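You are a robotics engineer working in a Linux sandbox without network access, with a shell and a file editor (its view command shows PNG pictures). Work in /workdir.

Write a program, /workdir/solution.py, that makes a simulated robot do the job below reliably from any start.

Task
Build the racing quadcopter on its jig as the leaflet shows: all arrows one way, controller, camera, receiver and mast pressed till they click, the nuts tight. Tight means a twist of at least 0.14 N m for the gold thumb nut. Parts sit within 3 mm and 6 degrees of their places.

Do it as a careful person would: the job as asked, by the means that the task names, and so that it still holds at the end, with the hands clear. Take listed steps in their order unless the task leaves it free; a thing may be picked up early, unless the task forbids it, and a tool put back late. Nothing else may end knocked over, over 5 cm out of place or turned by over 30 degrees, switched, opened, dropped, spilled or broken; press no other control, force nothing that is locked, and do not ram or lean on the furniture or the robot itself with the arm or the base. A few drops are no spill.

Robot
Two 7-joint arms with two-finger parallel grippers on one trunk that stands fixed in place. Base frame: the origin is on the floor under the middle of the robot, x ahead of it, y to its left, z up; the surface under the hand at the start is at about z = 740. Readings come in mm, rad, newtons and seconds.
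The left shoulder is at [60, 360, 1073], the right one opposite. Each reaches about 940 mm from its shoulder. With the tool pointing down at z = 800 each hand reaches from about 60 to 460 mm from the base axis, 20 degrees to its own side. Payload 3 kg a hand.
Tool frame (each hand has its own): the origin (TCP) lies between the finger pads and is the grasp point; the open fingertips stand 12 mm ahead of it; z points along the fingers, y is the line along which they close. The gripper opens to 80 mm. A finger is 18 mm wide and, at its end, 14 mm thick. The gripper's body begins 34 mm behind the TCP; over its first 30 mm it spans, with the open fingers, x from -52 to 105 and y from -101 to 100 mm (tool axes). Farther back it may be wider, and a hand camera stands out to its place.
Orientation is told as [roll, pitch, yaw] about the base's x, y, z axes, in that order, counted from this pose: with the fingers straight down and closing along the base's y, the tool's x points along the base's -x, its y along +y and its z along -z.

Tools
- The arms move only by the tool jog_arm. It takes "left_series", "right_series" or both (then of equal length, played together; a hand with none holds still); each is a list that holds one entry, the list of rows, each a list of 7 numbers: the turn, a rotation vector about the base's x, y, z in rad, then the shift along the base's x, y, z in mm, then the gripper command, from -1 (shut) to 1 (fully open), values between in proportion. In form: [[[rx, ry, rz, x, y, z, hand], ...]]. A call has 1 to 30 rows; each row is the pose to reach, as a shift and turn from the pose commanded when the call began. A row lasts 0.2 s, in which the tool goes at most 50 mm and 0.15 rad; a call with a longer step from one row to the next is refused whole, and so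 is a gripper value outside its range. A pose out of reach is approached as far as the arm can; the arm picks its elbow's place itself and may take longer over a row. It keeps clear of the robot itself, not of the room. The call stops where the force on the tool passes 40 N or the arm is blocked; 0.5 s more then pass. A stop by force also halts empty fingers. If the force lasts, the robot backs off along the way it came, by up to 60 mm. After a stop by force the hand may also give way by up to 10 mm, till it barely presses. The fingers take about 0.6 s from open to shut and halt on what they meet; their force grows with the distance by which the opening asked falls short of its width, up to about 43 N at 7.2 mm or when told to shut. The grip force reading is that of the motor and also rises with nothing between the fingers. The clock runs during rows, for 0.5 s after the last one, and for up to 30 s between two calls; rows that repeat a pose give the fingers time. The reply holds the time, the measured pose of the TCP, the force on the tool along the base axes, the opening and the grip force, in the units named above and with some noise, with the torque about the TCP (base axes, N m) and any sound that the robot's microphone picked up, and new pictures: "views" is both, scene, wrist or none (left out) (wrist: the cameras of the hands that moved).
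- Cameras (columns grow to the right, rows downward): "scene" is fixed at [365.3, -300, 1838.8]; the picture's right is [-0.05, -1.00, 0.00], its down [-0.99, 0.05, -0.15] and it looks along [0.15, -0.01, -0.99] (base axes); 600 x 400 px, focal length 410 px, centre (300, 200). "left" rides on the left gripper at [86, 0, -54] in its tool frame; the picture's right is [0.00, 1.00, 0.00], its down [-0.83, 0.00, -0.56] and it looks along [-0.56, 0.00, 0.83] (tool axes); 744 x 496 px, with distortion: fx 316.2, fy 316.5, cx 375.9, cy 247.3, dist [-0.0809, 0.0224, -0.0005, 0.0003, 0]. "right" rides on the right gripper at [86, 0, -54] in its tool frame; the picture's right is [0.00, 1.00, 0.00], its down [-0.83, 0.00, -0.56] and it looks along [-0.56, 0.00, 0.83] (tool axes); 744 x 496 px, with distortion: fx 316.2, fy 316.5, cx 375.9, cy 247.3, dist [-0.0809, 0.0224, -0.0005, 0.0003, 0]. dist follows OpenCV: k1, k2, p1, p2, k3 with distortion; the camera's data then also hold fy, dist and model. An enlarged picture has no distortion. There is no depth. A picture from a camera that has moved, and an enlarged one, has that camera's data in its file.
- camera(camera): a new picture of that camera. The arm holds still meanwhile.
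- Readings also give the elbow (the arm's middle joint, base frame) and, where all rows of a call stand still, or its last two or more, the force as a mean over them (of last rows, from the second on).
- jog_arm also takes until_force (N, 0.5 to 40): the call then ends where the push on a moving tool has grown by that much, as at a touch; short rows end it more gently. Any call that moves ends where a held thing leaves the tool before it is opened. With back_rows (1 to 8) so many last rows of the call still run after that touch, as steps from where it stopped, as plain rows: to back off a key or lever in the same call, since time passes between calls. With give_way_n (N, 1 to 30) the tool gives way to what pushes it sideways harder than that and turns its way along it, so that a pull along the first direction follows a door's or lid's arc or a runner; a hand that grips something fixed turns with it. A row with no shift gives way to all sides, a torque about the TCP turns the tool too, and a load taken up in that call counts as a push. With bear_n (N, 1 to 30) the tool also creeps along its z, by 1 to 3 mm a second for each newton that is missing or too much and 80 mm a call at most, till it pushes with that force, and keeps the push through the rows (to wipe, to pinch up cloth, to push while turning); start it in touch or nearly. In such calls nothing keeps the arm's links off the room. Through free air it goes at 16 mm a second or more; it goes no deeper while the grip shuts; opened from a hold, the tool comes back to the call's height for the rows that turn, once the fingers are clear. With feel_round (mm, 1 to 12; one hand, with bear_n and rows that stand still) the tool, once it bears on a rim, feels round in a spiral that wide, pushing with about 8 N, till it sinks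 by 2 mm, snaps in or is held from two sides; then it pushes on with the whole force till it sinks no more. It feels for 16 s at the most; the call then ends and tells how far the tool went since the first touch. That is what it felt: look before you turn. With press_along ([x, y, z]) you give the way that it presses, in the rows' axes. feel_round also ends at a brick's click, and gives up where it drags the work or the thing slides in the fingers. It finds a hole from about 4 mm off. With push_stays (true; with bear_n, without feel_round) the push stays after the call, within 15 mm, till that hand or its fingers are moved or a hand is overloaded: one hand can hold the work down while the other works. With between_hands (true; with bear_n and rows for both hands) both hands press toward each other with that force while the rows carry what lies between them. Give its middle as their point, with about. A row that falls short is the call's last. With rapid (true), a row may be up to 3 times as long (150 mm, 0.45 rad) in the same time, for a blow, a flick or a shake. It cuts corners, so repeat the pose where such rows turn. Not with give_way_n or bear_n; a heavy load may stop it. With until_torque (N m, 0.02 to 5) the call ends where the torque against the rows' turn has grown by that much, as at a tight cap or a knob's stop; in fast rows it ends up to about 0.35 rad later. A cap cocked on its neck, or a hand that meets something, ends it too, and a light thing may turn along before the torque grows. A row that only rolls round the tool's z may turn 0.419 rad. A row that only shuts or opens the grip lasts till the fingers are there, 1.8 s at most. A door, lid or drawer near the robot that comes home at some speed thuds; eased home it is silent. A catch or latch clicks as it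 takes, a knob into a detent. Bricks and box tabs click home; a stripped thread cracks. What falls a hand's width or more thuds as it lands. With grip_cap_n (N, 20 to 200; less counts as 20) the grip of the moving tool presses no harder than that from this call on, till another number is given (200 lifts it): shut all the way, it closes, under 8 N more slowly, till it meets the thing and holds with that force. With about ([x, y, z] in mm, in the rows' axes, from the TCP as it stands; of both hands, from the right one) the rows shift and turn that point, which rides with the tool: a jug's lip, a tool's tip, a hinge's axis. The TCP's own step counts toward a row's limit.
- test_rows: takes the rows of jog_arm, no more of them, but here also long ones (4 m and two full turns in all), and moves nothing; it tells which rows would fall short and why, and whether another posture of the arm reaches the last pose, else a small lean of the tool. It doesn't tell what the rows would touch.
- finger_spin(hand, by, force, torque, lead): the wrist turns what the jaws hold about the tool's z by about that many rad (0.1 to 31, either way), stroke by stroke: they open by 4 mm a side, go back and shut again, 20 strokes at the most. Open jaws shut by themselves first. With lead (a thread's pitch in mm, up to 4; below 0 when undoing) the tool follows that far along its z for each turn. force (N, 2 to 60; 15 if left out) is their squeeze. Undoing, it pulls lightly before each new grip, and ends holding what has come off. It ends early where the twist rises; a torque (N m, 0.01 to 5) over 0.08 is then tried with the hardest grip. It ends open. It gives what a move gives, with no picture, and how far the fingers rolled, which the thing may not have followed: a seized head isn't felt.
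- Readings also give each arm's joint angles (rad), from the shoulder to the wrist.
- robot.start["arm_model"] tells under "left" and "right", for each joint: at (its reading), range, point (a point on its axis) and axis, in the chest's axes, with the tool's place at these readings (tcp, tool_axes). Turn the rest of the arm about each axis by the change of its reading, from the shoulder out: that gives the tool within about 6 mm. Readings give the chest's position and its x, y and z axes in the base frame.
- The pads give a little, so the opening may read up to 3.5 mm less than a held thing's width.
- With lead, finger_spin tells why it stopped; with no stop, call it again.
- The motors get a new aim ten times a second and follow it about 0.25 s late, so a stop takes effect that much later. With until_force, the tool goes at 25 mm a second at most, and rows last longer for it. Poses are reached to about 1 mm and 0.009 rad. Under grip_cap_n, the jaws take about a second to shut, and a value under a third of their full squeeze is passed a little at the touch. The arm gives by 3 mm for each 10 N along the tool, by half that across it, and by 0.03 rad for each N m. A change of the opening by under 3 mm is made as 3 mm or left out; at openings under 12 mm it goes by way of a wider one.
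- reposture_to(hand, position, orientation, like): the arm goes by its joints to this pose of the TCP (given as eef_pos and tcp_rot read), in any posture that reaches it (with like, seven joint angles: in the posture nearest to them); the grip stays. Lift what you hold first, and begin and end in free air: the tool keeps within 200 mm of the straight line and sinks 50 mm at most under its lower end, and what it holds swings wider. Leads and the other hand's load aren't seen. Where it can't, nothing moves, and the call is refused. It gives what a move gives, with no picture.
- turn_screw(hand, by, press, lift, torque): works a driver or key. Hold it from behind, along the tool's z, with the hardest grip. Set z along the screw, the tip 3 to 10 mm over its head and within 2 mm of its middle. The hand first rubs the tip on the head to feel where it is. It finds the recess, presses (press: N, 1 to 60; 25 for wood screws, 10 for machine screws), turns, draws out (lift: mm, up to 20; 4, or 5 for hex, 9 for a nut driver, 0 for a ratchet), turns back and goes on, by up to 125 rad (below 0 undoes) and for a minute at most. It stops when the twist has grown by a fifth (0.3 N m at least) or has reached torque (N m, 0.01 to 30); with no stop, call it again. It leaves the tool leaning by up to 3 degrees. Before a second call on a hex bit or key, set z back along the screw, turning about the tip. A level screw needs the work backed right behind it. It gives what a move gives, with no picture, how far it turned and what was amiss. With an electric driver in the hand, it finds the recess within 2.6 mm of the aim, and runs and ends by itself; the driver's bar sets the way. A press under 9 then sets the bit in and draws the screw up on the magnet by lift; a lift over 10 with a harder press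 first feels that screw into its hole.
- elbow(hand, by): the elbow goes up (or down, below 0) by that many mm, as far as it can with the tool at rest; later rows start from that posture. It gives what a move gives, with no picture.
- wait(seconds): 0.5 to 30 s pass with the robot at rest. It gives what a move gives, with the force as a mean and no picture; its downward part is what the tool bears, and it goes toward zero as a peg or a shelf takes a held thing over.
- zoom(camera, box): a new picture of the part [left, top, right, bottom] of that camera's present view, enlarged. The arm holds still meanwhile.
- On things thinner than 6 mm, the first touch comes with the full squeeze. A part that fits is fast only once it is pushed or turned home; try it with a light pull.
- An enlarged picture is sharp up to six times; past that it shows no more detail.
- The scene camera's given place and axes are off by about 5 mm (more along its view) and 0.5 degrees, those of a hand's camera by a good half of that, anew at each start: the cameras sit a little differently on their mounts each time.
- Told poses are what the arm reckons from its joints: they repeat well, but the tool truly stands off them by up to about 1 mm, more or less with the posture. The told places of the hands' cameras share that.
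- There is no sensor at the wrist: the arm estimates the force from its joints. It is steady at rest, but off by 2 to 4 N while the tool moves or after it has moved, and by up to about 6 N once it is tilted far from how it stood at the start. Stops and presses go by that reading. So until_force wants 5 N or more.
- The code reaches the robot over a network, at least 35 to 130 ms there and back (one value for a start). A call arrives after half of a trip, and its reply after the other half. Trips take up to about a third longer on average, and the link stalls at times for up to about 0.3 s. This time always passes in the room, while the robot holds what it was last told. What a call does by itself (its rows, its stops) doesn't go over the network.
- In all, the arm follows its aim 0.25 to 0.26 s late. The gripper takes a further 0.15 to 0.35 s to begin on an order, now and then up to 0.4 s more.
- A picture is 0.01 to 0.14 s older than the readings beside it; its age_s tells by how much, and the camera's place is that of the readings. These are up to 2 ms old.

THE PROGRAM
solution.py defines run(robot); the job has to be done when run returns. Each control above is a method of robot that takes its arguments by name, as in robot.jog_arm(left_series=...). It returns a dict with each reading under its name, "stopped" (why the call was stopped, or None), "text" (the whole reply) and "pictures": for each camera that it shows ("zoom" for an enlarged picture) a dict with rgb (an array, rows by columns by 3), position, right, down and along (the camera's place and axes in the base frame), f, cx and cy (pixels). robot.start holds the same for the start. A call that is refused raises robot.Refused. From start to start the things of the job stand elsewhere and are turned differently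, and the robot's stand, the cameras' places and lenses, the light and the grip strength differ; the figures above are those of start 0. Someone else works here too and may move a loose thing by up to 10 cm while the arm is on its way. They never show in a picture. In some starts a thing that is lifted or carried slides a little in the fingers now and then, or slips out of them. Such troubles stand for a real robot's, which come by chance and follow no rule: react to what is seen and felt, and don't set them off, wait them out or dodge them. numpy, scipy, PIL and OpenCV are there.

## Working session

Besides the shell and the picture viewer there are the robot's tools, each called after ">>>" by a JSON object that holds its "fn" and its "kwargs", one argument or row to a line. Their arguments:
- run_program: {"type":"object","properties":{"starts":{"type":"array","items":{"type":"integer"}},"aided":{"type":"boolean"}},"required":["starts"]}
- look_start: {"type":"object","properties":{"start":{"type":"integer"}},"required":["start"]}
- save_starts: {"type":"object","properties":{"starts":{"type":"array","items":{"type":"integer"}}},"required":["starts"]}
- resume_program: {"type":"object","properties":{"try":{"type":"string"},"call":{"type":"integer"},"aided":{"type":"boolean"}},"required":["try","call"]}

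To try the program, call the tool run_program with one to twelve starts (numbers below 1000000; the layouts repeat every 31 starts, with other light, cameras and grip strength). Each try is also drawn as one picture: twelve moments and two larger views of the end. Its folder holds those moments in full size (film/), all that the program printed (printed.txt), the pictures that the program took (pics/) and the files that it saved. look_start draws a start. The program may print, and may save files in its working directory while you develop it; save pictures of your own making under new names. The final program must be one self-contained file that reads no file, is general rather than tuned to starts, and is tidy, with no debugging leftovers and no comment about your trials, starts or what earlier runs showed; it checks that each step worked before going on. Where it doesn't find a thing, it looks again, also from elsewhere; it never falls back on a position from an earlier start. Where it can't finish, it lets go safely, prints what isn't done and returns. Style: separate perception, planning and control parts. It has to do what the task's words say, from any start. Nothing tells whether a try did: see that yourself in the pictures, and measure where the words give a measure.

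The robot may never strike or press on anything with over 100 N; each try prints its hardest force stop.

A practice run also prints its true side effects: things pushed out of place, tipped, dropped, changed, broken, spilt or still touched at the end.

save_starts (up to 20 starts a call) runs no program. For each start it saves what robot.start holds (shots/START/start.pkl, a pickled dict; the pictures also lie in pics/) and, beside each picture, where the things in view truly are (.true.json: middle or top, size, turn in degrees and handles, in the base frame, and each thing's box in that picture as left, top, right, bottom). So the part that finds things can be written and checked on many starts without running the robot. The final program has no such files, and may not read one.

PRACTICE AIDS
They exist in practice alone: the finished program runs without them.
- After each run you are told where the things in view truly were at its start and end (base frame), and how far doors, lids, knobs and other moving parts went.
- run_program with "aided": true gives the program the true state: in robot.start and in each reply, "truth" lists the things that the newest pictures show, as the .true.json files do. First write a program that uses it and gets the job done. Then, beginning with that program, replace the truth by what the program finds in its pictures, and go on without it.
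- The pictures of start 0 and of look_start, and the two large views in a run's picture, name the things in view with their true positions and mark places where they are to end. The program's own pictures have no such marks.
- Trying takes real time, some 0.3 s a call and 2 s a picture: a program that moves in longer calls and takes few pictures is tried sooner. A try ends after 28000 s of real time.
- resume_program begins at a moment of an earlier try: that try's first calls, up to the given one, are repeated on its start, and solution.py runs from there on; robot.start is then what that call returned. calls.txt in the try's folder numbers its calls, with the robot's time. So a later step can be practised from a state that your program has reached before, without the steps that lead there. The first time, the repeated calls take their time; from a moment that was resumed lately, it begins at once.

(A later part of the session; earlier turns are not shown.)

```bash
cd /workdir && cat src/e_detect.py
```

```text
# =====================================================================================
# Perception, part 2: finding things by their colours and edges
# =====================================================================================

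HUES = {"red": (-20, 10, 0.45, 2), "orange": (11, 28, 0.36, 2), "wood": (27, 43, 0.26, 0.6),
        "yellow": (32, 62, 0.58, 2), "green": (105, 170, 0.3, 2), "blue": (200, 245, 0.4, 2),
        "purple": (250, 325, 0.2, 2)}  # the range of hue and of saturation, where the table counts as neutral
COLOURS = list(HUES) + ["black", "white", "grey"]
KEY_COLOURS = {"bottom plate": ("black",), "top plate": ("black",), "deck plate": ("orange", "black")}
QUARTER_TURNS = [turn(z=k * np.pi / 2) for k in (1, 2, 3)]
TWINS = {  # the turns, in a thing's own frame, after which its outline is much the same
    "jig": [turn(z=np.pi)], "camera": [shift(z=24) @ turn(x=np.pi)],
    **dict.fromkeys(("bottom plate", "deck plate", "top plate"), [shift(5) @ turn(z=np.pi)]),
    **dict.fromkeys(("power board", "controller", "receiver"), QUARTER_TURNS)}
Found = namedtuple("Found", "kind pose score")


def ramp(values, low, high):
    return np.clip((values - low) / (high - low), 0, 1)


def table_colour(pictures):
    """The colour that the table has for one camera: the commonest of the pale, even ones."""
    pixels = np.vstack([cv2.resize(rgb, None, fx=0.125, fy=0.125, interpolation=cv2.INTER_AREA)[:42].reshape(-1, 3)
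                        for rgb in pictures]).astype(float) + 1
    tints = np.log(pixels[:, [0, 2]] / pixels[:, [1]])
    pale = (norm(tints) < 0.4) & (pixels[:, 1] > 0.5 * np.median(pixels[:, 1]))
    pixels, tints = pixels[pale], tints[pale]
    trials = tints[::max(1, len(tints) // 200)]
    support = (norm(tints[None] - trials[:, None]) < 0.03).sum(1) * np.exp(3 * (trials[:, 1] - trials[:, 0]))
    return np.median(pixels[norm(tints - trials[support.argmax()]) < 0.04], axis=0)


def colour_maps(view):
    """For each of the colours, how well each pixel agrees with it, from 0 to 255."""
    if "colours" not in view.cache:
        balanced = cv2.GaussianBlur(view.rgb.astype(np.float32), (0, 0), 0.6) / view.neutral.astype(np.float32)
        hue, saturation, value = cv2.split(cv2.cvtColor(balanced, cv2.COLOR_RGB2HSV))
        hue = np.where(hue > 335, hue - 360, hue)
        small, pale = (cv2.resize(a, None, fx=0.125, fy=0.125, interpolation=cv2.INTER_AREA) for a in (value, saturation))
        light = np.ones_like(small)
        for blur in (9, 5):
            table = ((pale < 0.13) & (small > 0.6 * light) & (small < 1.3 * light)).astype(np.float32)
            total, count = (cv2.GaussianBlur(a, (0, 0), blur) for a in (small * table, table))
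            light = (total + 0.05 * light) / (count + 0.05)
        value = value / cv2.resize(light, value.shape[::-1])
        tinted = ramp(value * saturation, 0.08, 0.2)
        saturation = saturation + 0.5 * ramp(value, 1.5, 1.9) * ramp(hue, 40, 45) * ramp(saturation, 0.2, 0.3)  # gleams
        maps = [ramp(hue, low - 3, low + 2) * ramp(hue, high + 3, high - 2) * ramp(saturation, least - 0.08, least + 0.06)
                * ramp(saturation, most + 0.06, most - 0.06) * tinted for low, high, least, most in HUES.values()]
        neutral = ramp(saturation, 0.26, 0.16)
        black, white = ramp(value, 0.68, 0.5) * ramp(value * saturation, 0.42, 0.28), ramp(value, 1.12, 1.35) * neutral
        maps += [black, white, neutral * (1 - black) * (1 - white)]
        view.cache["colours"] = (255 * np.array(maps)).astype(np.uint8)
    return view.cache["colours"]


class Pattern:
    """Points of a thing that lies in one of its rests, with the colours that should and should not show there."""

    def __init__(self, kind, rest):
        self.kind, self.shape, self.rest = kind, SHAPES[kind], rest
        pitch = max(0.5, self.shape.radius / 150)
        first, top, owner, foot = self.shape.relief(rest, pitch)
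        names = np.array([COLOURS.index(colour) if colour else -2 for colour in self.shape.colours] + [-1])
        labels = names[owner].astype(np.int32)
        for colour, mark in self.shape.marks if rest[2, 2] > 0.9 else []:
            corners = np.round(apply(rest, mark)[:, 1::-1] / pitch - first[::-1]).astype(np.int32)
            cv2.fillPoly(labels, [corners], COLOURS.index(colour) if colour else -2)
        random = np.random.default_rng(0)
        areas = {label: (labels == label).sum() * pitch ** 2 for label in np.unique(labels) if label >= 0}
        self.main = max(areas, key=areas.get)
        self.area = areas[self.main]
        groups = []
        for label, area in areas.items():
            depth = distance_transform_edt(labels == label) * pitch
            least = min(max(1.5, pitch), 0.55 * depth.max())
            cells = random.permutation(np.argwhere(depth >= least))[:16]
            if label == self.main:
                inside = distance_transform_edt(owner >= 0) * pitch
                cells = np.vstack([cells, random.permutation(np.argwhere((depth >= least) & (inside < least + 2.5)))[:26]])
            high, low = top[tuple(cells.T)], foot[tuple(cells.T)]
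            sunk = random.random(len(cells)) * (high - low) * (len(areas) == 1)
            groups.append((np.c_[(cells + first) * pitch, high - sunk], label, True, area ** 0.3))
        if COLOURS[self.main] != "grey":
            padded = np.pad(owner < 0, 16, constant_values=True)
            gap, nearest = distance_transform_edt(padded, return_indices=True)
            cells = random.permutation(np.argwhere(np.abs(gap * pitch - max(4.5, 3 * pitch)) < pitch))[:36]
            beside = tuple(nearest[:, cells[:, 0], cells[:, 1]] - 16)
            groups.append((np.c_[(cells - 16 + first) * pitch, (top[beside] + foot[beside]) / 2], self.main, False,
                           self.area ** 0.3))
        self.points = apply(inverse(rest), np.vstack([group[0] for group in groups]))
        member = np.repeat(np.arange(len(groups)), [len(group[0]) for group in groups])
        self.colours, self.wanted, powers = (np.array([group[k] for group in groups]) for k in (1, 2, 3))
        self.colours, self.wanted, self.powers = self.colours[member], self.wanted[member], powers / powers.sum()
        self.groups = (member[:, None] == np.arange(len(groups))).astype(np.float32)
        keys = [COLOURS.index(name) for name in KEY_COLOURS.get(kind, ())]
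        self.keys = {key: areas[key] for key in keys if key in areas} or {self.main: self.area}

    def scores(self, poses, views):
        """How well the colours agree with the pictures, for each of many poses."""
        points = placed(poses, self.points)
        total, count = np.zeros((2,) + points.shape[:2], np.float32)
        for view in views:
            rows, columns, shown = view.cells(points)
            total += colour_maps(view)[self.colours, rows, columns] * shown
            count += shown
        agree = np.where(self.wanted, total / 255, count - total / 255)
        doubt = 0.08 * self.groups.sum(0)
        shares = (agree @ self.groups + 0.3 * doubt) / (count @ self.groups + doubt)
        return np.exp(np.log(0.05 + 0.95 * shares) @ self.powers)

    def guesses(self, view, level, random, within):
        """For each patch of a key colour in the picture, the pose on that level that suits it best."""
        guesses = []
        for key, area in self.keys.items():
            patches = ((colour_maps(view)[key] > 110) & view.unhidden()).astype(np.uint8)
            count, labels, stats, middles = cv2.connectedComponentsWithStats(patches)
            anchors = apply(self.rest, self.points[(self.colours == key) & self.wanted])
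            for index in range(1, count):
                left, top, width, height, size = stats[index]
                place = view.on_level(middles[index], level)[0] if size > 5 else None
                size = size / view.scale(place) ** 2 / area if size > 5 and within(place) else 0
                if not 0.12 < size < 25:
                    continue
                pixels = np.argwhere(labels[top:top + height, left:left + width] == index)[:, ::-1] + [left, top]
                trials = int((120 + 14 * min(self.shape.radius, 130)) * np.clip(size, 0.7, 3))
                anchor = anchors[random.integers(len(anchors), size=trials)]
                spins = Rotation.from_rotvec(random.uniform(-np.pi, np.pi, (trials, 1)) * UP)
                poses = np.tile(np.eye(4), (trials, 1, 1))
                poses[:, :3, :3] = spins.as_matrix()
                poses[:, :3, 3] = view.on_level(pixels[random.integers(len(pixels), size=trials)],
                                                level + anchor[:, 2]) - spins.apply(anchor)
                poses = poses @ self.rest
                scores = self.scores(poses, [view])
                for _ in range(1 + (size > 1.5) + (size > 3)):
                    best = scores.argmax()
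                    guesses.append((scores[best], poses[best], view))
                    scores = scores * (norm((poses - poses[best])[:, :3] @ np.r_[self.shape.middle, 1]) > self.shape.radius)
        return guesses


@functools.cache
def patterns(kind):
    return [Pattern(kind, rest) for rest in rests(kind)]


def climb(pattern, pose, views, spreads, random, rounds=6, trials=130):
    """Improves a rough pose by rounds of random steps; spreads holds typical steps. None if the colours are wrong."""
    shape, best = pattern.shape, 0.0
    for number in range(rounds):
        steps = random.standard_normal((trials, len(spreads))) @ spreads
        steps[0] = 0
        poses = stepped(shape, pose, steps)
        scores = pattern.scores(poses, views)
        if number == 2:
            if best < 0.45:
                return None
            edge_scores = edge_scorer(shape, pose, views, 110)
        if number >= 2:
            scores = scores * (0.25 + edge_scores(poses, 2.5 if number < rounds - 2 else 1.3))
        order = np.argsort(-scores)[:trials // 8]
        pose, best = poses[order[0]], scores[order[0]]
        spreads = np.vstack([(steps[order] - steps[order].mean(0)) / np.sqrt(len(order)) * 0.9, 0.45 * spreads])
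    return pose


def judge(pattern, pose, views):
    """From 0 to 1, how well colours and edges together bear out that the thing lies there."""
    edges = edge_scorer(pattern.shape, pose, views, 220)(pose[None], 0.5)[0]
    return float(pattern.scores(pose[None], views)[0] * np.sqrt(edges))


def best_views(shape, pose, views, most=4):
    """The views that show the thing largest."""
    middle = apply(pose, shape.middle)
    points = apply(pose, shape.points[::max(1, len(shape.points) // 30)])
    merits = np.array([view.sees(points).mean() ** 2 * view.scale(middle) / norm(view.eye - middle) for view in views])
    return [views[k] for k in np.argsort(-merits)[:most] if merits[k] > 0.1 * merits.max()]


def arrow_match(shape, pose, views):
    """How well the pictures agree with the thing's arrow near where this pose puts it, from 0 to 1."""
    mark = shape.marks[0][1]
    middle, length = (mark.min(0) + mark.max(0)) / 2, np.ptp(mark[:, 0])
    points = middle + grid((0.7 * length, length / 12), (0.5 * length, length / 12), 0, 0, 0, 0)[:, :3]
    inside = np.array([cv2.pointPolygonTest(mark[:, :2].astype(np.float32), point[:2], False) > 0 for point in points])
    points = apply(pose, points + grid((4, 1), (1, 1), 0, 0, 0, 0)[:, None, :3])
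    expected, total = unit(inside - inside.mean()), np.zeros(len(points))
    for view in views:
        rows, columns, shown = view.cells(points)
        tones = view.tones(0.8)[rows, columns]
        tones = tones - tones.mean(1, keepdims=True)
        total += shown.all(1) * norm(expected @ tones) / (norm(tones.reshape(len(tones), -1)) + 0.2)
    return total.max() / len(views)


def right_way_round(pattern, pose, views, spreads, reaches):
    """Of this pose and those that the thing's outline can hardly tell from it, the right one."""
    shape = pattern.shape
    twins = [pose @ twin for twin in TWINS.get(pattern.kind, [])]
    if twins and shape.marks and shape.marks[0][0] and pose[2, 2] > 0.5:
        best = int(np.argmax([arrow_match(shape, candidate, views) for candidate in [pose] + twins]))
        return refine(shape, twins[best - 1], views, spreads, (3,) + reaches, 200).pose if best else pose
    twins = [refine(shape, twin, views, spreads, reaches, 200).pose for twin in twins if abs(twin - pose)[2, 2] < 0.5]
    return max([pose] + twins, key=lambda candidate: judge(pattern, candidate, views)) if twins else pose


def pin_down(pattern, pose, source, views, level, random, loose=True):
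    """From a guess in one view to the best fit in all of them: flat on the level, or raised and tilted if loose."""
    shape, best = pattern.shape, Found(pattern.kind, pose, 0.0)
    views = best_views(shape, pose, views)
    ray = source.eye - apply(pose, shape.middle)
    wide, tilt, reaches = 1.5 + shape.radius / 25, 0.12 if shape.radius > 50 else 0.03, (2.5, 1.5, 1)
    for raised in (0, 1) if loose else (0,):
        if not views or (best.score > 0.7 and shape.radius < 50):
            break
        spreads = np.diag([wide, wide, 0, raised * tilt, raised * tilt, 0.04 + 2.5 / shape.radius])
        spreads[2, :3] = raised * 7 * ray / ray[2]
        rough = climb(pattern, moved(pose, 0.8 * spreads[2]), views, spreads, random, rounds=6 + 3 * raised)
        if rough is None or not -5 < apply(rough, shape.corners)[:, 2].min() - level < 75:
            continue
        bounds = [2, 2, 2, tilt, tilt, 0.1] if raised else [2, 2, 0.3, 0.002, 0.002, 0.1]
        fit = refine(shape, rough, views, bounds, reaches, 200).pose
        fit = right_way_round(pattern, fit, views, bounds, reaches)
        score = judge(pattern, fit, views)
        if score > best.score + 0.015:
            best = Found(pattern.kind, fit, score)
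    return best


def overlap(kind, pose, other_kind, other_pose):
    """Whether two things in these poses would take up much of the same room."""
    pair = sorted([(SHAPES[kind], pose), (SHAPES[other_kind], other_pose)], key=lambda entry: entry[0].radius)
    (small, small_pose), (large, large_pose) = pair
    if norm(apply(small_pose, small.middle) - apply(large_pose, large.middle)) > small.radius + large.radius:
        return False
    if kind == other_kind and norm((apply(pose, small.middle) - apply(other_pose, small.middle))[:2]) < 8:
        return True
    back = inverse(large_pose) @ small_pose
    if other_kind in KIT and small.radius > 0.7 * large.radius and norm(apply(back, small.middle) - large.middle) < min(small.radius * 0.6, 16):
        return True
    gaps = large.gaps(apply(back, small.points[::max(1, len(small.points) // 60)]))
    near = np.mean(gaps < (2 if kind in KIT and other_kind in KIT else -1.5))
    return near > (0.3 if small.radius > 0.6 * large.radius else 0.6)


def find(kind, count, views, level, known, poses, within, random):
    """Up to so many things of a kind, best first, that are none of the known ones. poses picks the rests to try."""
    shape = SHAPES[kind]
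    guesses = [(score, pose, view, pattern) for pattern in patterns(kind)[poses] for view in views
               for score, pose, view in pattern.guesses(view, level, random, within) if score > 0.4]
    guesses.sort(key=lambda guess: -guess[0])
    found, tried = [], []
    for score, pose, view, pattern in guesses:
        middle = apply(pose, shape.middle)
        repeats = sum(other is pattern and norm(middle - place) < 8 + shape.radius / 3 for other, place in tried)
        sure = [entry for entry in found if entry.score > 0.6]
        if len(tried) > 8 + 6 * count or (len(sure) >= count and score < 0.7):
            break
        if (repeats >= 1 + (not any(overlap(kind, pose, kind, entry.pose) for entry in sure))
                or not within(middle) or any(overlap(kind, pose, t.kind, t.pose) for t in known if t.kind in KIT)):
            continue
        tried.append((pattern, middle))
        found.append(pin_down(pattern, pose, view, views, level, random))
        middle, foot = apply(found[-1].pose, shape.middle), apply(found[-1].pose, shape.corners)[:, 2].min()
        sunk = max(thing.heights(middle[None], 0)[0] for thing in known if thing.kind not in KIT) - foot
        if 3 < sunk < 25 and shape.radius < 45:
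            ray = view.eye - middle
            found[-1] = pin_down(pattern, shift(*ray * sunk / ray[2]) @ found[-1].pose, view, views, foot + sunk, random)
    chosen = []
    for entry in sorted(found, key=lambda entry: -entry.score):
        if not any(overlap(kind, entry.pose, other.kind, other.pose) for other in chosen + list(known)):
            chosen.append(entry)
    return chosen[:count]


def find_wooden(kind, views, level, centre, known=()):
    """A wooden fixture within some 500 mm of the centre: its outline is laid over a plan of where wood shows."""
    shape, pattern, pitch = SHAPES[kind], patterns(kind)[0], 4.0
    places = np.stack(np.mgrid[-450:450:pitch, -600:600:pitch], -1) + centre[:2]
    total, count = np.zeros((2,) + places.shape[:2], np.float32)
    for view in views:
        rows, columns, shown = view.cells(np.dstack([places, np.full(places.shape[:2], level + 6)]))
        total += shown * colour_maps(view)[pattern.main, rows, columns] / 255
        count += shown
    plan = (2 * total - count) / np.maximum(count, 1)
    for thing in known:
        plan[thing.heights(places, 0) > 0] = -0.5
    half = int(shape.radius / pitch) + 5
    first, _, owner, _ = shape.relief(shift(half * pitch, half * pitch), pitch)
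    wood, body = np.zeros((2, 2 * half + 1, 2 * half + 1), np.float32)
    for layer, cells in ((wood, np.array(shape.colours + [None])[owner] == "wood"), (body, owner >= 0)):
        layer[tuple((np.argwhere(cells) + first).T)] = 1
    ring = cv2.dilate(body, np.ones((7, 7), np.uint8)) - wood
    stencil, peaks = 0.6 * wood / wood.sum() - 0.4 * ring / ring.sum(), []
    for yaw in np.arange(0, 180, 2.0):
        turned = cv2.warpAffine(stencil, cv2.getRotationMatrix2D((half, half), yaw, 1), stencil.shape)
        match = cv2.filter2D(plan, -1, turned, borderType=cv2.BORDER_CONSTANT)
        peaks.append((match.max(), *places[np.unravel_index(match.argmax(), match.shape)], yaw * DEG))
    _, x, y, yaw = max(peaks)
    pose, bounds = flat(x, y, level, yaw), [2, 2, 0.3, 0.002, 0.002, 0.02]
    views = best_views(shape, pose, views)
    if not views:
        return Found(kind, pose, 0.0)
    pose = best_step(shape, pose, views, grid((8, 2), (8, 2), 0, 0, 0, (0.05, 0.0125)), 1.5)[0]
    pose = right_way_round(pattern, refine(shape, pose, views, bounds, (3, 2, 1.5), 300).pose, views, bounds, (2, 1.5))
    return Found(kind, pose, max(peaks)[0])


def slid_home(entry, views, way, extent):
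    """A long thing that shows only in part, slid along that way of its own until its ends fit too."""
    pattern = patterns(entry.kind)[0]
    steps = np.outer(np.arange(-extent, extent, 1.5), np.r_[entry.pose[:3, :3] @ way, 0, 0, 0])
    poses = stepped(pattern.shape, entry.pose, steps)
    corners = pattern.shape.solids[0].corners
    side = corners[corners @ way == (corners @ way).max()]
    spots = np.random.default_rng(0).dirichlet(np.ones(len(side)), 40) @ side * [1, 1, 0.4]
    spots = np.vstack([spots, spots - 2 * np.outer(spots @ way, way)])
    outward, scores = np.sign(spots @ way)[:, None] * way * 3.5, np.zeros(len(poses))
    for view in views:
        (rows, columns, shown), (far_rows, far_columns, far_shown) = (
            view.cells(placed(poses, spots + sign * outward)) for sign in (-1, 1))
        colour = colour_maps(view)[pattern.main]
        scores += (shown * far_shown * (colour[rows, columns] / 255 - colour[far_rows, far_columns] / 255)).sum(1)
    scores = np.maximum(scores, 1) * pattern.scores(poses, views) ** 2
    pose = refine(pattern.shape, poses[scores.argmax()], views, [2, 2, 0.3, 0.002, 0.002, 0.02], (3, 2, 1.5), 300).pose
    return Found(entry.kind, pose, judge(pattern, pose, views))


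def find_leaflets(views, jig):
    """The leaflets, which stand behind the jig and face the robot."""
    pattern, random, found = patterns("leaflet")[0], np.random.default_rng(0), []
    behind = flat(*jig[:3, 3] + [220, 200, 0], wrap(2 * yaw_of(jig) + np.pi) / 2)
    poses = stepped(pattern.shape, behind, grid((100, 7), (800, 9), 0, 0, 0, (0.05, 0.05)))
    scores = np.concatenate([pattern.scores(part, views) for part in np.array_split(poses, 20)])
    for _ in range(2):
        best = pin_down(pattern, poses[scores.argmax()], views[0], views, jig[2, 3], random, False)
        found.append(max(best, slid_home(best, views, np.array(ACROSS), 260), key=lambda entry: entry.score))
        scores = scores * (np.abs(poses[:, 1, 3] - found[-1].pose[1, 3]) > 420)
    return [entry for entry in found if entry.score > 0.4]


def find_table_edge(views, jig, heading):
    """The long straight edge of the table that lies that way from the jig: (outward direction, distance, score)."""
    best = (None, None, 0.0)
    for angle in heading + np.arange(-0.08, 0.081, 0.008):
        out, along = np.array([np.cos(angle), np.sin(angle), 0]), np.array([-np.sin(angle), np.cos(angle), 0])
        offsets = np.arange(200, 720, 2.0)
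        points = jig[:3, 3] + offsets[:, None, None] * out + np.arange(-500, 500, 20.0)[:, None] * along
        total, count = np.zeros((2, len(offsets)))
        for view in views:
            rows, columns, shown = view.cells(points)
            way = np.gradient(view.project(points[::16]), axis=1).repeat(16, 0)[:len(offsets)]
            direction = np.round(np.arctan2(-way[..., 0], way[..., 1]) * 8 / np.pi).astype(int) % 8
            total += (view.edge_maps(1)[direction, rows, columns] * shown).sum(1) / 255
            count += shown.sum(1)
        scores = total / (count + 12)
        if scores.max() > best[2]:
            nearest = np.argmax(scores > 0.7 * scores.max())  # the edge's underside shows as a second line beyond it
            best = out, offsets[nearest + scores[nearest:nearest + 3].argmax()] + out @ jig[:3, 3], scores.max()
    return best


def foreign_pixels(view, things):
    """Where the picture shows neither bare table nor one of the things."""
    edgy = cv2.dilate(view.edge_maps(1).max(0), np.ones((3, 3), np.uint8)) > 150
    odd = cv2.morphologyEx(((colour_maps(view)[COLOURS.index("grey")] < 128) | edgy).astype(np.uint8),
                           cv2.MORPH_CLOSE, np.ones((7, 7), np.uint8))
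    known = cv2.dilate(view.covered([(thing.shape, thing.pose) for thing in things]), np.ones((17, 17), np.uint8))
    return (odd > 0) & (known == 0)


def clutter_heights(views, things, places, level):
    """How high above the table something unknown may reach over each place; not a number where no view shows it."""
    foreign = [foreign_pixels(view, things) for view in views]
    heights, standing = np.zeros(len(places)), np.ones(len(places), bool)
    for low, high in itertools.pairwise((0, 10, 20, 35, 50, 70, 100)):
        seen, free = np.zeros((2, len(places)), bool)
        for view, pixels in zip(views, foreign):
            rows, columns, shown = view.cells(at_height(places, level + low))
            seen |= shown
            free |= shown & ~pixels[rows, columns]
        heights[~seen & (low == 0)] = np.nan
        standing &= seen & ~free
        heights[standing] = high
    return heights
```

```bash
cd /workdir && cat src/f_sense.py src/g_arm.py src/h_route.py
```

```text
# =====================================================================================
# Perception, part 3: keeping the world up to date from pictures
# =====================================================================================

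SURE = 0.53  # the score from which a thing counts as seen
WALL_GAP = 19.0  # between the table and the walls
FINGERS = Shape([(None, solid) for solid in finger_solids(FULLY_OPEN)])
SEARCH_ORDER = ("bottom plate", "top plate", "deck plate", "orange arm", "white arm", "mast", "power board",
                "controller", "receiver", "camera", "standoff", "nut")


def mount_from_fingers(view, tool):
    """A picture of the open fingers in the tool's frame, its camera set to where it truly sits."""
    view = view.within(tool)
    view.hiders, view.mask = [], None
    steps = grid((7, 0.5), (7, 0.5), (9, 1.5), 0, 0, 0)
    steps[:, :3] = steps[:, :3] @ view.camera[:3, :3].T
    rough = best_step(FINGERS, np.eye(4), [view], steps, 0.3)[0]
    fit = refine(FINGERS, rough, [view], [2, 2, 2, 0.001, 0.001, 0.001], (1, 0.6, 0.4))
    view.camera = inverse(fit.pose) @ view.camera
    return view


def calibrate(mounts, finger_views, shots, jig):
    """Refines the cameras' mounts and the jig's pose together. A shot is (number of its mount, tool pose, view)."""
    def mount(k, numbers):
        return mounts[k] @ motion(numbers[6 * k + 6:6 * k + 12])

    sights = [(FINGERS, view, lambda numbers, k=k: inverse(mount(k, numbers))) for k, view in enumerate(finger_views)]
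    sights += [(SHAPES["jig"], view, lambda numbers, k=k, tool=tool: inverse(tool @ mount(k, numbers)) @ moved(jig, numbers))
               for k, tool, view in shots]
    spreads = np.r_[3, 3, 1, 0.001, 0.001, 0.02, np.tile([1, 1, 1, 0.006, 0.006, 0.006], len(mounts))]
    numbers = align(sights, spreads, (4, 2.5, 1.5, 1, 0.6, 0.4), 400)[0]
    return [mount(k, numbers) for k in range(len(mounts))], moved(jig, numbers)


def in_work_area(world, place):
    inside = all(place @ out < distance for out, distance in world.walls)
    return inside and -450 < place[0] - world.jig.middle[0] < 420 and abs(place[1] - world.jig.middle[1]) < 560


def hidden_by(views, things):
    return [view.behind([thing.body for thing in things]) for view in views]


def find_furniture(world, views):
    """Adds the leaflets and the walls behind the table's edges."""
    world.things += [Thing("leaflet", entry.pose, 2 + 30 * (entry.score < 0.55)) for entry in find_leaflets(views, world.jig.pose)]
    views = hidden_by(views, world.things[1:])
    for heading in (-np.pi / 2, 0):
        out, distance, score = find_table_edge(views, world.jig.pose, heading)
        if score > 0.3:
            world.walls.append((out, distance + WALL_GAP))


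def find_holders(world, views):
    """Adds the rack and the peg strip, which stand beside the jig."""
    views = hidden_by(views, [thing for thing in world.things if thing is not world.jig])
    for kind in ("rack", "peg strip"):
        fixtures = [thing for thing in world.things if thing.kind in ("jig", "rack")]
        entry = find_wooden(kind, views, world.level, world.jig.middle - [0, 110, 0], fixtures)
        log("found", kind, entry.pose[:2, 3].round(), round(yaw_of(entry.pose) / DEG), round(entry.score, 2))  #dev
        if entry.score > 0.25:
            world.things.append(Thing(kind, entry.pose, 2.0))


def find_parts(world, views, kinds, fallen=False):
    """Adds those parts of these kinds that are not yet known, and notes where doubtful ones lie."""
    views = hidden_by(views, [thing for thing in world.things if thing.kind == "leaflet" or "plate" in thing.kind])
    for kind in kinds:
        usual = {"camera": 3, "standoff": 2}.get(kind, 1)
        for lying, least in [(slice(0, usual), SURE)] * 2 + [(slice(usual, None), SURE + 0.1)] * fallen:
            for entry in find(kind, world.missing(kind), views, world.level, world.things, lying,
                              lambda place: in_work_area(world, place), world.random) if world.missing(kind) else []:
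                log("found", kind, apply(entry.pose, SHAPES[kind].middle).round(), round(entry.score, 2), round(tilt_of(entry.pose) / DEG))  #dev
                if entry.score > least:
                    world.things.append(Thing(kind, entry.pose, 2.0))
                    views = hidden_by(views, world.things[-1:]) if "plate" in kind else views
                elif entry.score > 0.3:
                    world.hints.append(entry)


def find_everything(world, views):
    find_furniture(world, views)
    find_parts(world, views, SEARCH_ORDER[:3])
    find_holders(world, views)
    find_parts(world, views, SEARCH_ORDER[3:])
    find_clutter(world, views)


def find_clutter(world, views):
    pitch, first = 5.0, np.array([30, -180])
    places = (np.stack(np.mgrid[:200, :340], -1) + first) * pitch
    views = hidden_by(views, [thing for thing in world.things if thing.kind == "leaflet"])
    heights = clutter_heights(views, world.things, places.reshape(-1, 2), world.level).reshape(places.shape[:2])
    heights = cv2.morphologyEx(np.nan_to_num(heights, nan=5).astype(np.float32), cv2.MORPH_OPEN, np.ones((2, 2), np.uint8))
    world.clutter = first - 1, np.pad(cv2.dilate(heights, np.ones((3, 3), np.uint8)), 1), pitch


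def laid_flat(kind, pose, level, eye):
    """The nearest pose in which the thing rests on that level, moved along the line of sight."""
    shape, rest = SHAPES[kind], rests(kind)[rest_of(kind, pose)]
    up = rest[2, :3]
    if kind in ROUND and abs(up[2]) < 0.9:
        up = np.r_[unit(pose[2, :2]) * norm(up[:2]), up[2]]
    axis, middle = np.cross(pose[:3, :3] @ up, UP), apply(pose, shape.middle)
    pose = shift(*middle) @ turn(*unit(axis) * np.arcsin(min(norm(axis), 1))) @ shift(*-middle) @ pose
    ray = middle - eye
    return shift(*ray * (level - apply(pose, shape.corners)[:, 2].min()) / ray[2]) @ pose


def close_fit(world, thing, view):
    """A loose part's pose in a close picture, flat on what lies under it if that fits, and its score."""
    kind, shape, pose = thing.kind, thing.shape, thing.pose
    spins = 0 if kind in ROUND and pose[2, 2] > 0.9 else (0.11, max(0.02, 1.2 / shape.radius))
    rough = best_step(shape, pose, [view], grid((6, 1.2), (6, 1.2), 0, 0, 0, spins), 0.7)[0]
    fits = [refine(shape, start, [view], [3, 3, 2.5, 0.1, 0.1, 0.1], reaches, 300)
            for start, reaches in ((rough, (1.5, 1, 0.6, 0.4, 0.3)), (pose, (5, 3, 2, 1.2, 0.7, 0.4, 0.3)))]
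    best = max(fits, key=lambda fit: fit.score)
    under = world.heights(apply(best.pose, part_points(kind))[:, :2], 0, [
        other for other in world.others(thing) if other.low[2] < apply(best.pose, shape.corners)[:, 2].min() + 1
        and other.kind != "leaflet" and (other.kind not in KIT or thing.lies_on(other))])
    flats = [refine(shape, laid_flat(kind, best.pose, level, view.eye), [view], [2, 2, 0.15, 0.001, 0.001, 0.1],
                    (1.5, 0.8, 0.4, 0.3), 300) for level in {world.level, *np.percentile(under, (30, 80), method="nearest")}]
    flat_fit = max(flats, key=lambda fit: fit.score)
    log("  close", kind, round(best.score, 2), round(flat_fit.score, 2), round(tilt_of(best.pose) / DEG, 1))  #dev
    best = flat_fit if flat_fit.score > 0.88 * best.score else best
    pattern = patterns(kind)[rest_of(kind, best.pose)]
    pose = right_way_round(pattern, best.pose, [view], [1, 1, 0.3, 0.01, 0.01, 0.05], (1, 0.6, 0.3))
    colours = pattern.scores(pose[None], [view])[0]
    log("  colours", round(colours, 2))  #dev
    return pose, best.score * min(1.0, colours / 0.5) ** 0.5


def held_fit(view, tool, load):
    """The load with its pose in the fingers as the picture shows it, and a score. It may have slid."""
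    shape, view = load.thing.shape, view.within(tool)
    thin = 0.03 if "plate" in load.thing.kind else 0.006
    best = refine(shape, load.hold, [view], [1.0, 0.3, 0.25, thin, 0.012, 0.008], (1.5, 0.8, 0.4, 0.25, 0.2))
    rough = best_step(shape, load.hold, [view], grid((12, 1), 0, (8, 1), 0, (0.36, max(0.03, 1 / shape.radius)), 0), 0.5)[0]
    slid = refine(shape, rough, [view], [2, 0.5, 2, 0.03, 0.06, 0.02], (1.5, 1, 0.6, 0.4, 0.25, 0.2))
    log("  held", load.thing.kind, round(best.score, 2), step_between(load.hold, best.pose) * [1, 1, 1, 57, 57, 57], round(slid.score, 2), step_between(load.hold, slid.pose) * [1, 1, 1, 57, 57, 57])  #dev
    best = slid if slid.score > best.score + 0.07 else best
    return load._replace(hold=best.pose), best.score


@functools.lru_cache(maxsize=2)
def build_shape(filled):
    """The jig with parts on the seats of these numbers, as one shape."""
    members = [(SHAPES["jig"], np.eye(4))] + [(SHAPES[SEATS[k].kind], SEATS[k].pose) for k in filled]
    return Shape([(None, apply(pose, solid.corners)) for shape, pose in members for solid in shape.solids],
                 [(None, apply(pose, mark)) for shape, pose in members for _, mark in shape.marks])


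def build_fit(world, view):
    """The jig's pose as this picture shows the jig and what is built on it."""
    shape = build_shape(tuple(k for k, seat in enumerate(SEATS) if world.occupant(seat)))
    fit = refine(shape, world.jig.pose, [view], [1, 1, 0.25, 0.001, 0.001, 0.005], (1.5, 0.8, 0.4, 0.25), 2500)
    log("  build", round(fit.score, 2), step_between(world.jig.pose, fit.pose) * [1, 1, 1, 57, 57, 57])  #dev
    return fit


def is_seated(world, seat, view):
    """Whether the picture shows a part on this seat, the right way round."""
    shape = SHAPES[seat.kind]
    home = build_fit(world, view.behind([(shape, world.jig.pose @ seat.pose)])).pose @ seat.pose
    bounds, reaches = [1.5, 1.5, 0.7, 0.02, 0.02, 0.04], (1.2, 0.7, 0.4, 0.3)
    fit = refine(shape, home, [view], bounds, (2,) + reaches)
    off = step_between(home, right_way_round(patterns(seat.kind)[0], fit.pose, [view], bounds, reaches))
    log("  seated?", seat.kind, round(fit.score, 2), off * [1, 1, 1, 57, 57, 57])  #dev
    return fit.score > 0.45 and norm(off[:3]) < 2.5 and norm(off[3:5 if seat.kind in ROUND else 6]) < 5 * DEG


def missed_in(views, thing, world):
    """Whether the pictures show the place of a part well, and show that it is not there."""
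    tall = [other for other in world.others(thing, world.jig) if other.high[2] > thing.high[2] and other.shape.radius > 50]
    views = best_views(thing.shape, thing.pose, hidden_by(views, tall), 3)
    points = apply(thing.pose, thing.shape.points)
    if not views or max(view.sees(points).mean() for view in views) < 0.8:
        return False
    poses = stepped(thing.shape, thing.pose, grid((3, 1.5), (3, 1.5), 0, 0, 0, 0))
    return patterns(thing.kind)[rest_of(thing.kind, thing.pose)].scores(poses, views).max() < 0.55
# =====================================================================================
# Planning, part 1: an arm's kinematics
# =====================================================================================

WRIST_REACH = 710.0
BALL = unit(np.array([p for p in itertools.product((-1, -0.4, 0.4, 1), repeat=3) if np.abs(p).max() == 1]))
BALL_RADII = np.array([85, 85, 64, 62, 52, 54, 58, 72, 68, 60, 56, 65, 65, 50.0])


class Arm:
    """Of the seven joints, the third one swivels the elbow; it is chosen, and the other six follow from the tool's pose."""

    def __init__(self, start, side):
        self.side, model = side, start["arm_model"][side]
        frame, origin = np.array(start["chest axes"]), np.array(start["chest position"])
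        self.rest, self.limits = np.array(model["at"]), np.array(model["range"])
        points, axes = np.array(model["point"]) @ frame + origin, unit(np.array(model["axis"]) @ frame)
        self.tool = shift(*np.array(model["tcp"]) @ frame + origin)
        self.tool[:3, :3] = Rotation.from_matrix((np.array(model["tool_axes"]) @ frame).T).as_matrix()
        self.shoulder, self.sense, wrist = points[0], np.sign(axes[0, 2]), apply(inverse(self.tool), points[5])
        self.wrist_behind, self.wrist_aside = -wrist[2], norm(wrist[:2])
        self.lines = np.stack([np.c_[points, np.ones(7)], np.c_[axes, np.zeros(7)]], -1)
        self.twists = np.zeros((7, 4, 4))
        self.twists[:, :3, :3] = np.cross(axes[:, None], np.eye(3)[None]).transpose(0, 2, 1)
        self.twists[:, :3, 3] = np.cross(points, axes)
        self.squares = self.twists @ self.twists

    def forward(self, joints):
        """The tool's pose, and each joint's place and axis; also for many postures at once."""
        angles = (joints - self.rest)[..., None, None]
        links = np.eye(4) + np.sin(angles) * self.twists + (1 - np.cos(angles)) * self.squares
        for k in range(1, 7):
            links[..., k, :, :] = links[..., k - 1, :, :] @ links[..., k, :, :]
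        lines = links @ self.lines
        return links[..., 6, :, :] @ self.tool, lines[..., :3, 0], lines[..., :3, 1]

    def track(self, joints, pose):
        """The joints near these that reach the pose with the same swivel, or None."""
        for _ in range(25):
            tool, points, axes = self.forward(joints)
            spin = cv2.Rodrigues(pose[:3, :3] @ tool[:3, :3].T)[0].ravel()
            miss = np.concatenate([(pose[:3, 3] - tool[:3, 3]) / 1000, spin])
            if norm(miss[:3]) < 2e-4 and norm(spin) < 1e-3:
                return joints
            slopes = np.vstack([cross(axes, tool[:3, 3] - points).T / 1000, axes.T]) * [1, 1, 0, 1, 1, 1, 1]
            change = slopes.T @ np.linalg.solve(slopes @ slopes.T + 1e-5 * np.eye(6), miss)
            joints = joints + change * min(1, 0.5 / np.abs(change).max())
        return None

    def stretch(self, pose):
        """How far from the shoulder the wrist is at the least, with the tool in this pose."""
        x, y, z = (self.shoulder - pose[:3, 3]) @ pose[:3, :3]
        return math.hypot(z + self.wrist_behind, math.hypot(x, y) - self.wrist_aside)

    def posture(self, pose, swivel=0.0):
        """The joints that reach the pose with the elbow up, or None."""
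        if self.stretch(pose) > WRIST_REACH:
            return None
        behind = pose[:3, 3] - self.wrist_behind * pose[:3, 2] - self.shoulder
        joints = np.array([np.arctan2(behind[1], behind[0]) * self.sense - 0.8 * swivel, 0.5, swivel, 1.6, 0, 1.04, 0])
        tool, _, axes = self.forward(joints)
        joints[6] = np.arctan2(cross(tool[:3, 1], pose[:3, 1]) @ axes[6], tool[:3, 1] @ pose[:3, 1])
        joints = self.track(joints, pose)
        if joints is not None:
            joints[6] = self.limits[6].mean() + wrap(joints[6] - self.limits[6].mean())
        return joints

    def slack(self, joints):
        """How far (rad) the joints are from the ends of their ranges; below zero also when the arm is too stretched."""
        stretch = norm(self.forward(joints)[1][5] - self.shoulder) - WRIST_REACH
        return min((joints - self.limits[:, 0]).min(), (self.limits[:, 1] - joints).min()) - max(stretch, 0) / 10

    def balls(self, postures):
        """For each posture, the middles of the balls that cover the arm from the elbow on; the last three cover the hand."""
        tools, points, axes = self.forward(postures)
        elbow, wrist, flange, beside = points[:, 3], points[:, 5], points[:, 6], 72 * axes[:, 5] * self.sense
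        middles = [elbow + 45 * axes[:, 3], elbow - 45 * axes[:, 3], wrist, wrist + beside]
        middles += [flange - height * tools[:, :3, 2] for height in (20, 85, 150)]
        middles += [elbow + share * (wrist - elbow) + aside * beside
                    for share, aside in ((0.2, 0), (0.4, 0.2), (0.6, 0.7), (0.8, 1))]
        return np.concatenate([np.stack(middles, 1), placed(tools, np.array([(0, -55, -60), (0, 55, -60), (65, 0, -60)]))], 1)
# =====================================================================================
# Planning, part 2: routes through free air
# =====================================================================================

STRIDE, SWING = 46.0, 0.14  # the longest step and turn of one row
SNUG = 2.5  # the sideways margin that will do near the two ends of a route
SWIVELS = (0.0, -0.3, 0.3, -0.65, 0.65)
PARKS = {"left": shift(360, 520, 1000) @ TOOL_DOWN, "right": shift(380, -380, 990) @ TOOL_DOWN}
HAND_CORNERS = np.array([(0, 0, 12), (0, 104, -60), (0, -104, -60), (106, 0, -60), (0, 0, -250)])
Stop = namedtuple("Stop", "pose joints")


def leg(start, end):
    """Rows that lead straight from one pose to another, and start and end gently."""
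    step = step_between(start, end)
    length = max(norm(step[:3]) / STRIDE, norm(step[3:]) / SWING, 0.01)
    strides = np.array([0.45] + [1.0] * max(0, int(np.ceil(length - 0.9))) + [0.45] * int(length > 0.45))
    return [moved(start, share * step) for share in np.cumsum(strides) / strides.sum()]


def subdivided(start, end):
    step = step_between(start, end)
    count = int(max(norm(step[:3]) / 49.5, norm(step[3:]) / 0.148)) + 1
    return [moved(start, step * k / count) for k in range(1, count + 1)]


class Planner:
    """Plans for one arm, while the other one is parked."""

    def __init__(self, world, arm, other):
        self.world, self.arm, self.beside = world, arm, other.balls(other.posture(PARKS[other.side])[None])[0]

    def arm_clear(self, postures, margin=WIDE):
        """For each posture, whether the arm's links keep off the other arm, the walls and all things."""
        middles = self.arm.balls(postures)
        gaps = norm(middles[:, :, None] - self.beside) - BALL_RADII[:, None] - BALL_RADII
        points = (middles[:, :, None] + BALL_RADII[:, None, None] * BALL)[:, :-3].reshape(len(postures), -1, 3)
        return (gaps.min((1, 2)) > 35 + 2 * margin) & (self.world.rise(points, margin, self.world.things) < -margin)

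    def stances(self, *poses):
        """The postures at the first pose from which the arm gets to all the others as well."""
        for swivel in SWIVELS if max(map(self.arm.stretch, poses)) < WRIST_REACH else ():
            postures = []
            for pose in poses:
                joints = self.arm.track(postures[-1], pose) if postures else self.arm.posture(pose, swivel)
                if joints is None or self.arm.slack(joints) < 0.12:
                    break
                postures.append(joints)
            else:
                if self.arm_clear(np.array(postures), ROOMY).all():
                    yield postures[0]

    def reaches(self, *poses):
        return next(self.stances(*poses), None) is not None

    def headroom(self, poses, width, load, margin=ROOMY):
        """How far the hand, with its load, has to go up at each pose to pass over everything."""
        poses, things = np.array(poses), self.world.others(load and load.thing)
        points = [finger_points(width)[::3], PALM_POINTS[::2]]
        points += [apply(load.hold, part_points(load.thing.kind))] if load else []
        points = placed(poses, np.vstack(points))
        rise = self.world.rise(points, margin, things) + margin
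        if margin < ROOMY:
            return rise
        clutter = (self.world.clutter_at(points) - points[..., 2]).max(1)
        return np.maximum(rise, np.minimum(clutter, 60 + self.world.level - poses[:, 2, 3]))

    def stops_from(self, pose, joints):
        """This stop and others, above it and on the way to where the hand can turn freely."""
        hub = self.arm.shoulder + [450, -170 * np.sign(self.arm.shoulder[1]), 0]
        stops = [Stop(pose, joints)]
        for share, height in list(itertools.product((0, 0.4, 1), (0, 45, 120, 220)))[1:]:
            there = shift(*share * (hub - pose[:3, 3])[:2], height) @ pose
            posture = self.arm.track(joints, there) if there[2, 3] < self.world.level + 380 else None
            stops += [Stop(there, posture)] if posture is not None and self.arm.slack(posture) > 0.06 else []
        return stops

    def hazard(self, first, last, ends, width, load):
        """The price (s) of the risk in going from one stop to another by the joints; infinite if the way is blocked.

        An arm that starts too near to something may still move away from it.
        """
        corners = placed(self.arm.forward(np.linspace(first.joints, last.joints, 9))[0], HAND_CORNERS)
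        postures = np.linspace(first.joints, last.joints, 8 + int(norm(np.diff(corners, axis=0)).max(1).sum() / 10))
        poses = self.arm.forward(postures)[0]
        line = np.linspace(first.pose, last.pose, len(poses))[:, :3, 3]
        if norm(poses[:, :3, 3] - line).max() > 150 or poses[:, 2, 3].min() < line[:, 2].min() - 35:
            return np.inf
        arm_clear, hand_clear = self.arm_clear(postures[::-2])[::-1], self.headroom(poses, width, load, SNUG) < -2
        if not (arm_clear[0 if arm_clear[0] else 3:].all() and hand_clear[0 if hand_clear[0] else 3:].all()):
            return np.inf
        corners = placed(poses, HAND_CORNERS[:4])
        far = poses[np.min([norm((corners - apply(end, HAND_CORNERS[:4]))[..., :2]).max(1) for end in ends], axis=0) > 45]
        if not len(far) or self.headroom(far, width, load).max() < 0:
            return 0.0
        return 12.0 if self.headroom(far, width, load, WIDE).max() < 0 else np.inf

    def quickest(self, stops, width, load):
        """The quickest safe way from the first of these stops to the last, by any of the others; or None."""
        postures, checked = np.array([stop.joints for stop in stops]), set()
        times = 1.0 + 1.3 * np.abs(postures[:, None] - postures).max(-1)
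        times[:, ~self.arm_clear(postures) | (self.headroom([stop.pose for stop in stops], width, load, SNUG) > -2)] = np.inf
        while True:
            before, path = dijkstra(times, indices=0, return_predecessors=True)[1], [len(stops) - 1]
            while path[0] > 0:
                path.insert(0, before[path[0]])
            if path[0] < 0:
                return None
            step = next((step for step in zip(path, path[1:]) if step not in checked), None)
            if step is None:
                return [stops[index] for index in path[1:]]
            times[step] += self.hazard(stops[step[0]], stops[step[1]], (stops[0].pose, stops[-1].pose), width, load)
            checked.add(step)

    def route(self, start, joints, poses, width, load):
        """The stops on the way to the first of the poses, in a stance that suits them all; or None."""
        tracked = self.arm.track(joints, start)
        outward = self.stops_from(start, joints if tracked is None or np.abs(tracked - joints).max() > 0.3 else tracked)
        stances = sorted(self.stances(*poses), key=lambda last: 4 * abs(last[2]) + np.abs(last - joints).max())
        ways = (self.quickest(outward + self.stops_from(poses[0], last)[::-1], width, load) for last in stances[:3])
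        return next(filter(None, ways), None)

    def viewpoint(self, pose):
        """The pose, a little way back from this one, from which the open hand's camera looks at what it is to take."""
        for back in (pose @ shift(z=-50), raised(pose, 50)):
            rise = self.headroom([back], FULLY_OPEN, None, WIDE)[0] + 4
            if rise < 45:
                return raised(back, max(0, rise))
        return None

    def hover(self, pose, width, load, least=10.0):
        """The pose straight above this one from which the hand can set off."""
        for height in np.arange(least, 130, 8):
            if self.headroom([raised(pose, height)], width, load, SNUG + 0.5)[0] < -3:
                return raised(pose, height)
        return raised(pose, 130)
```

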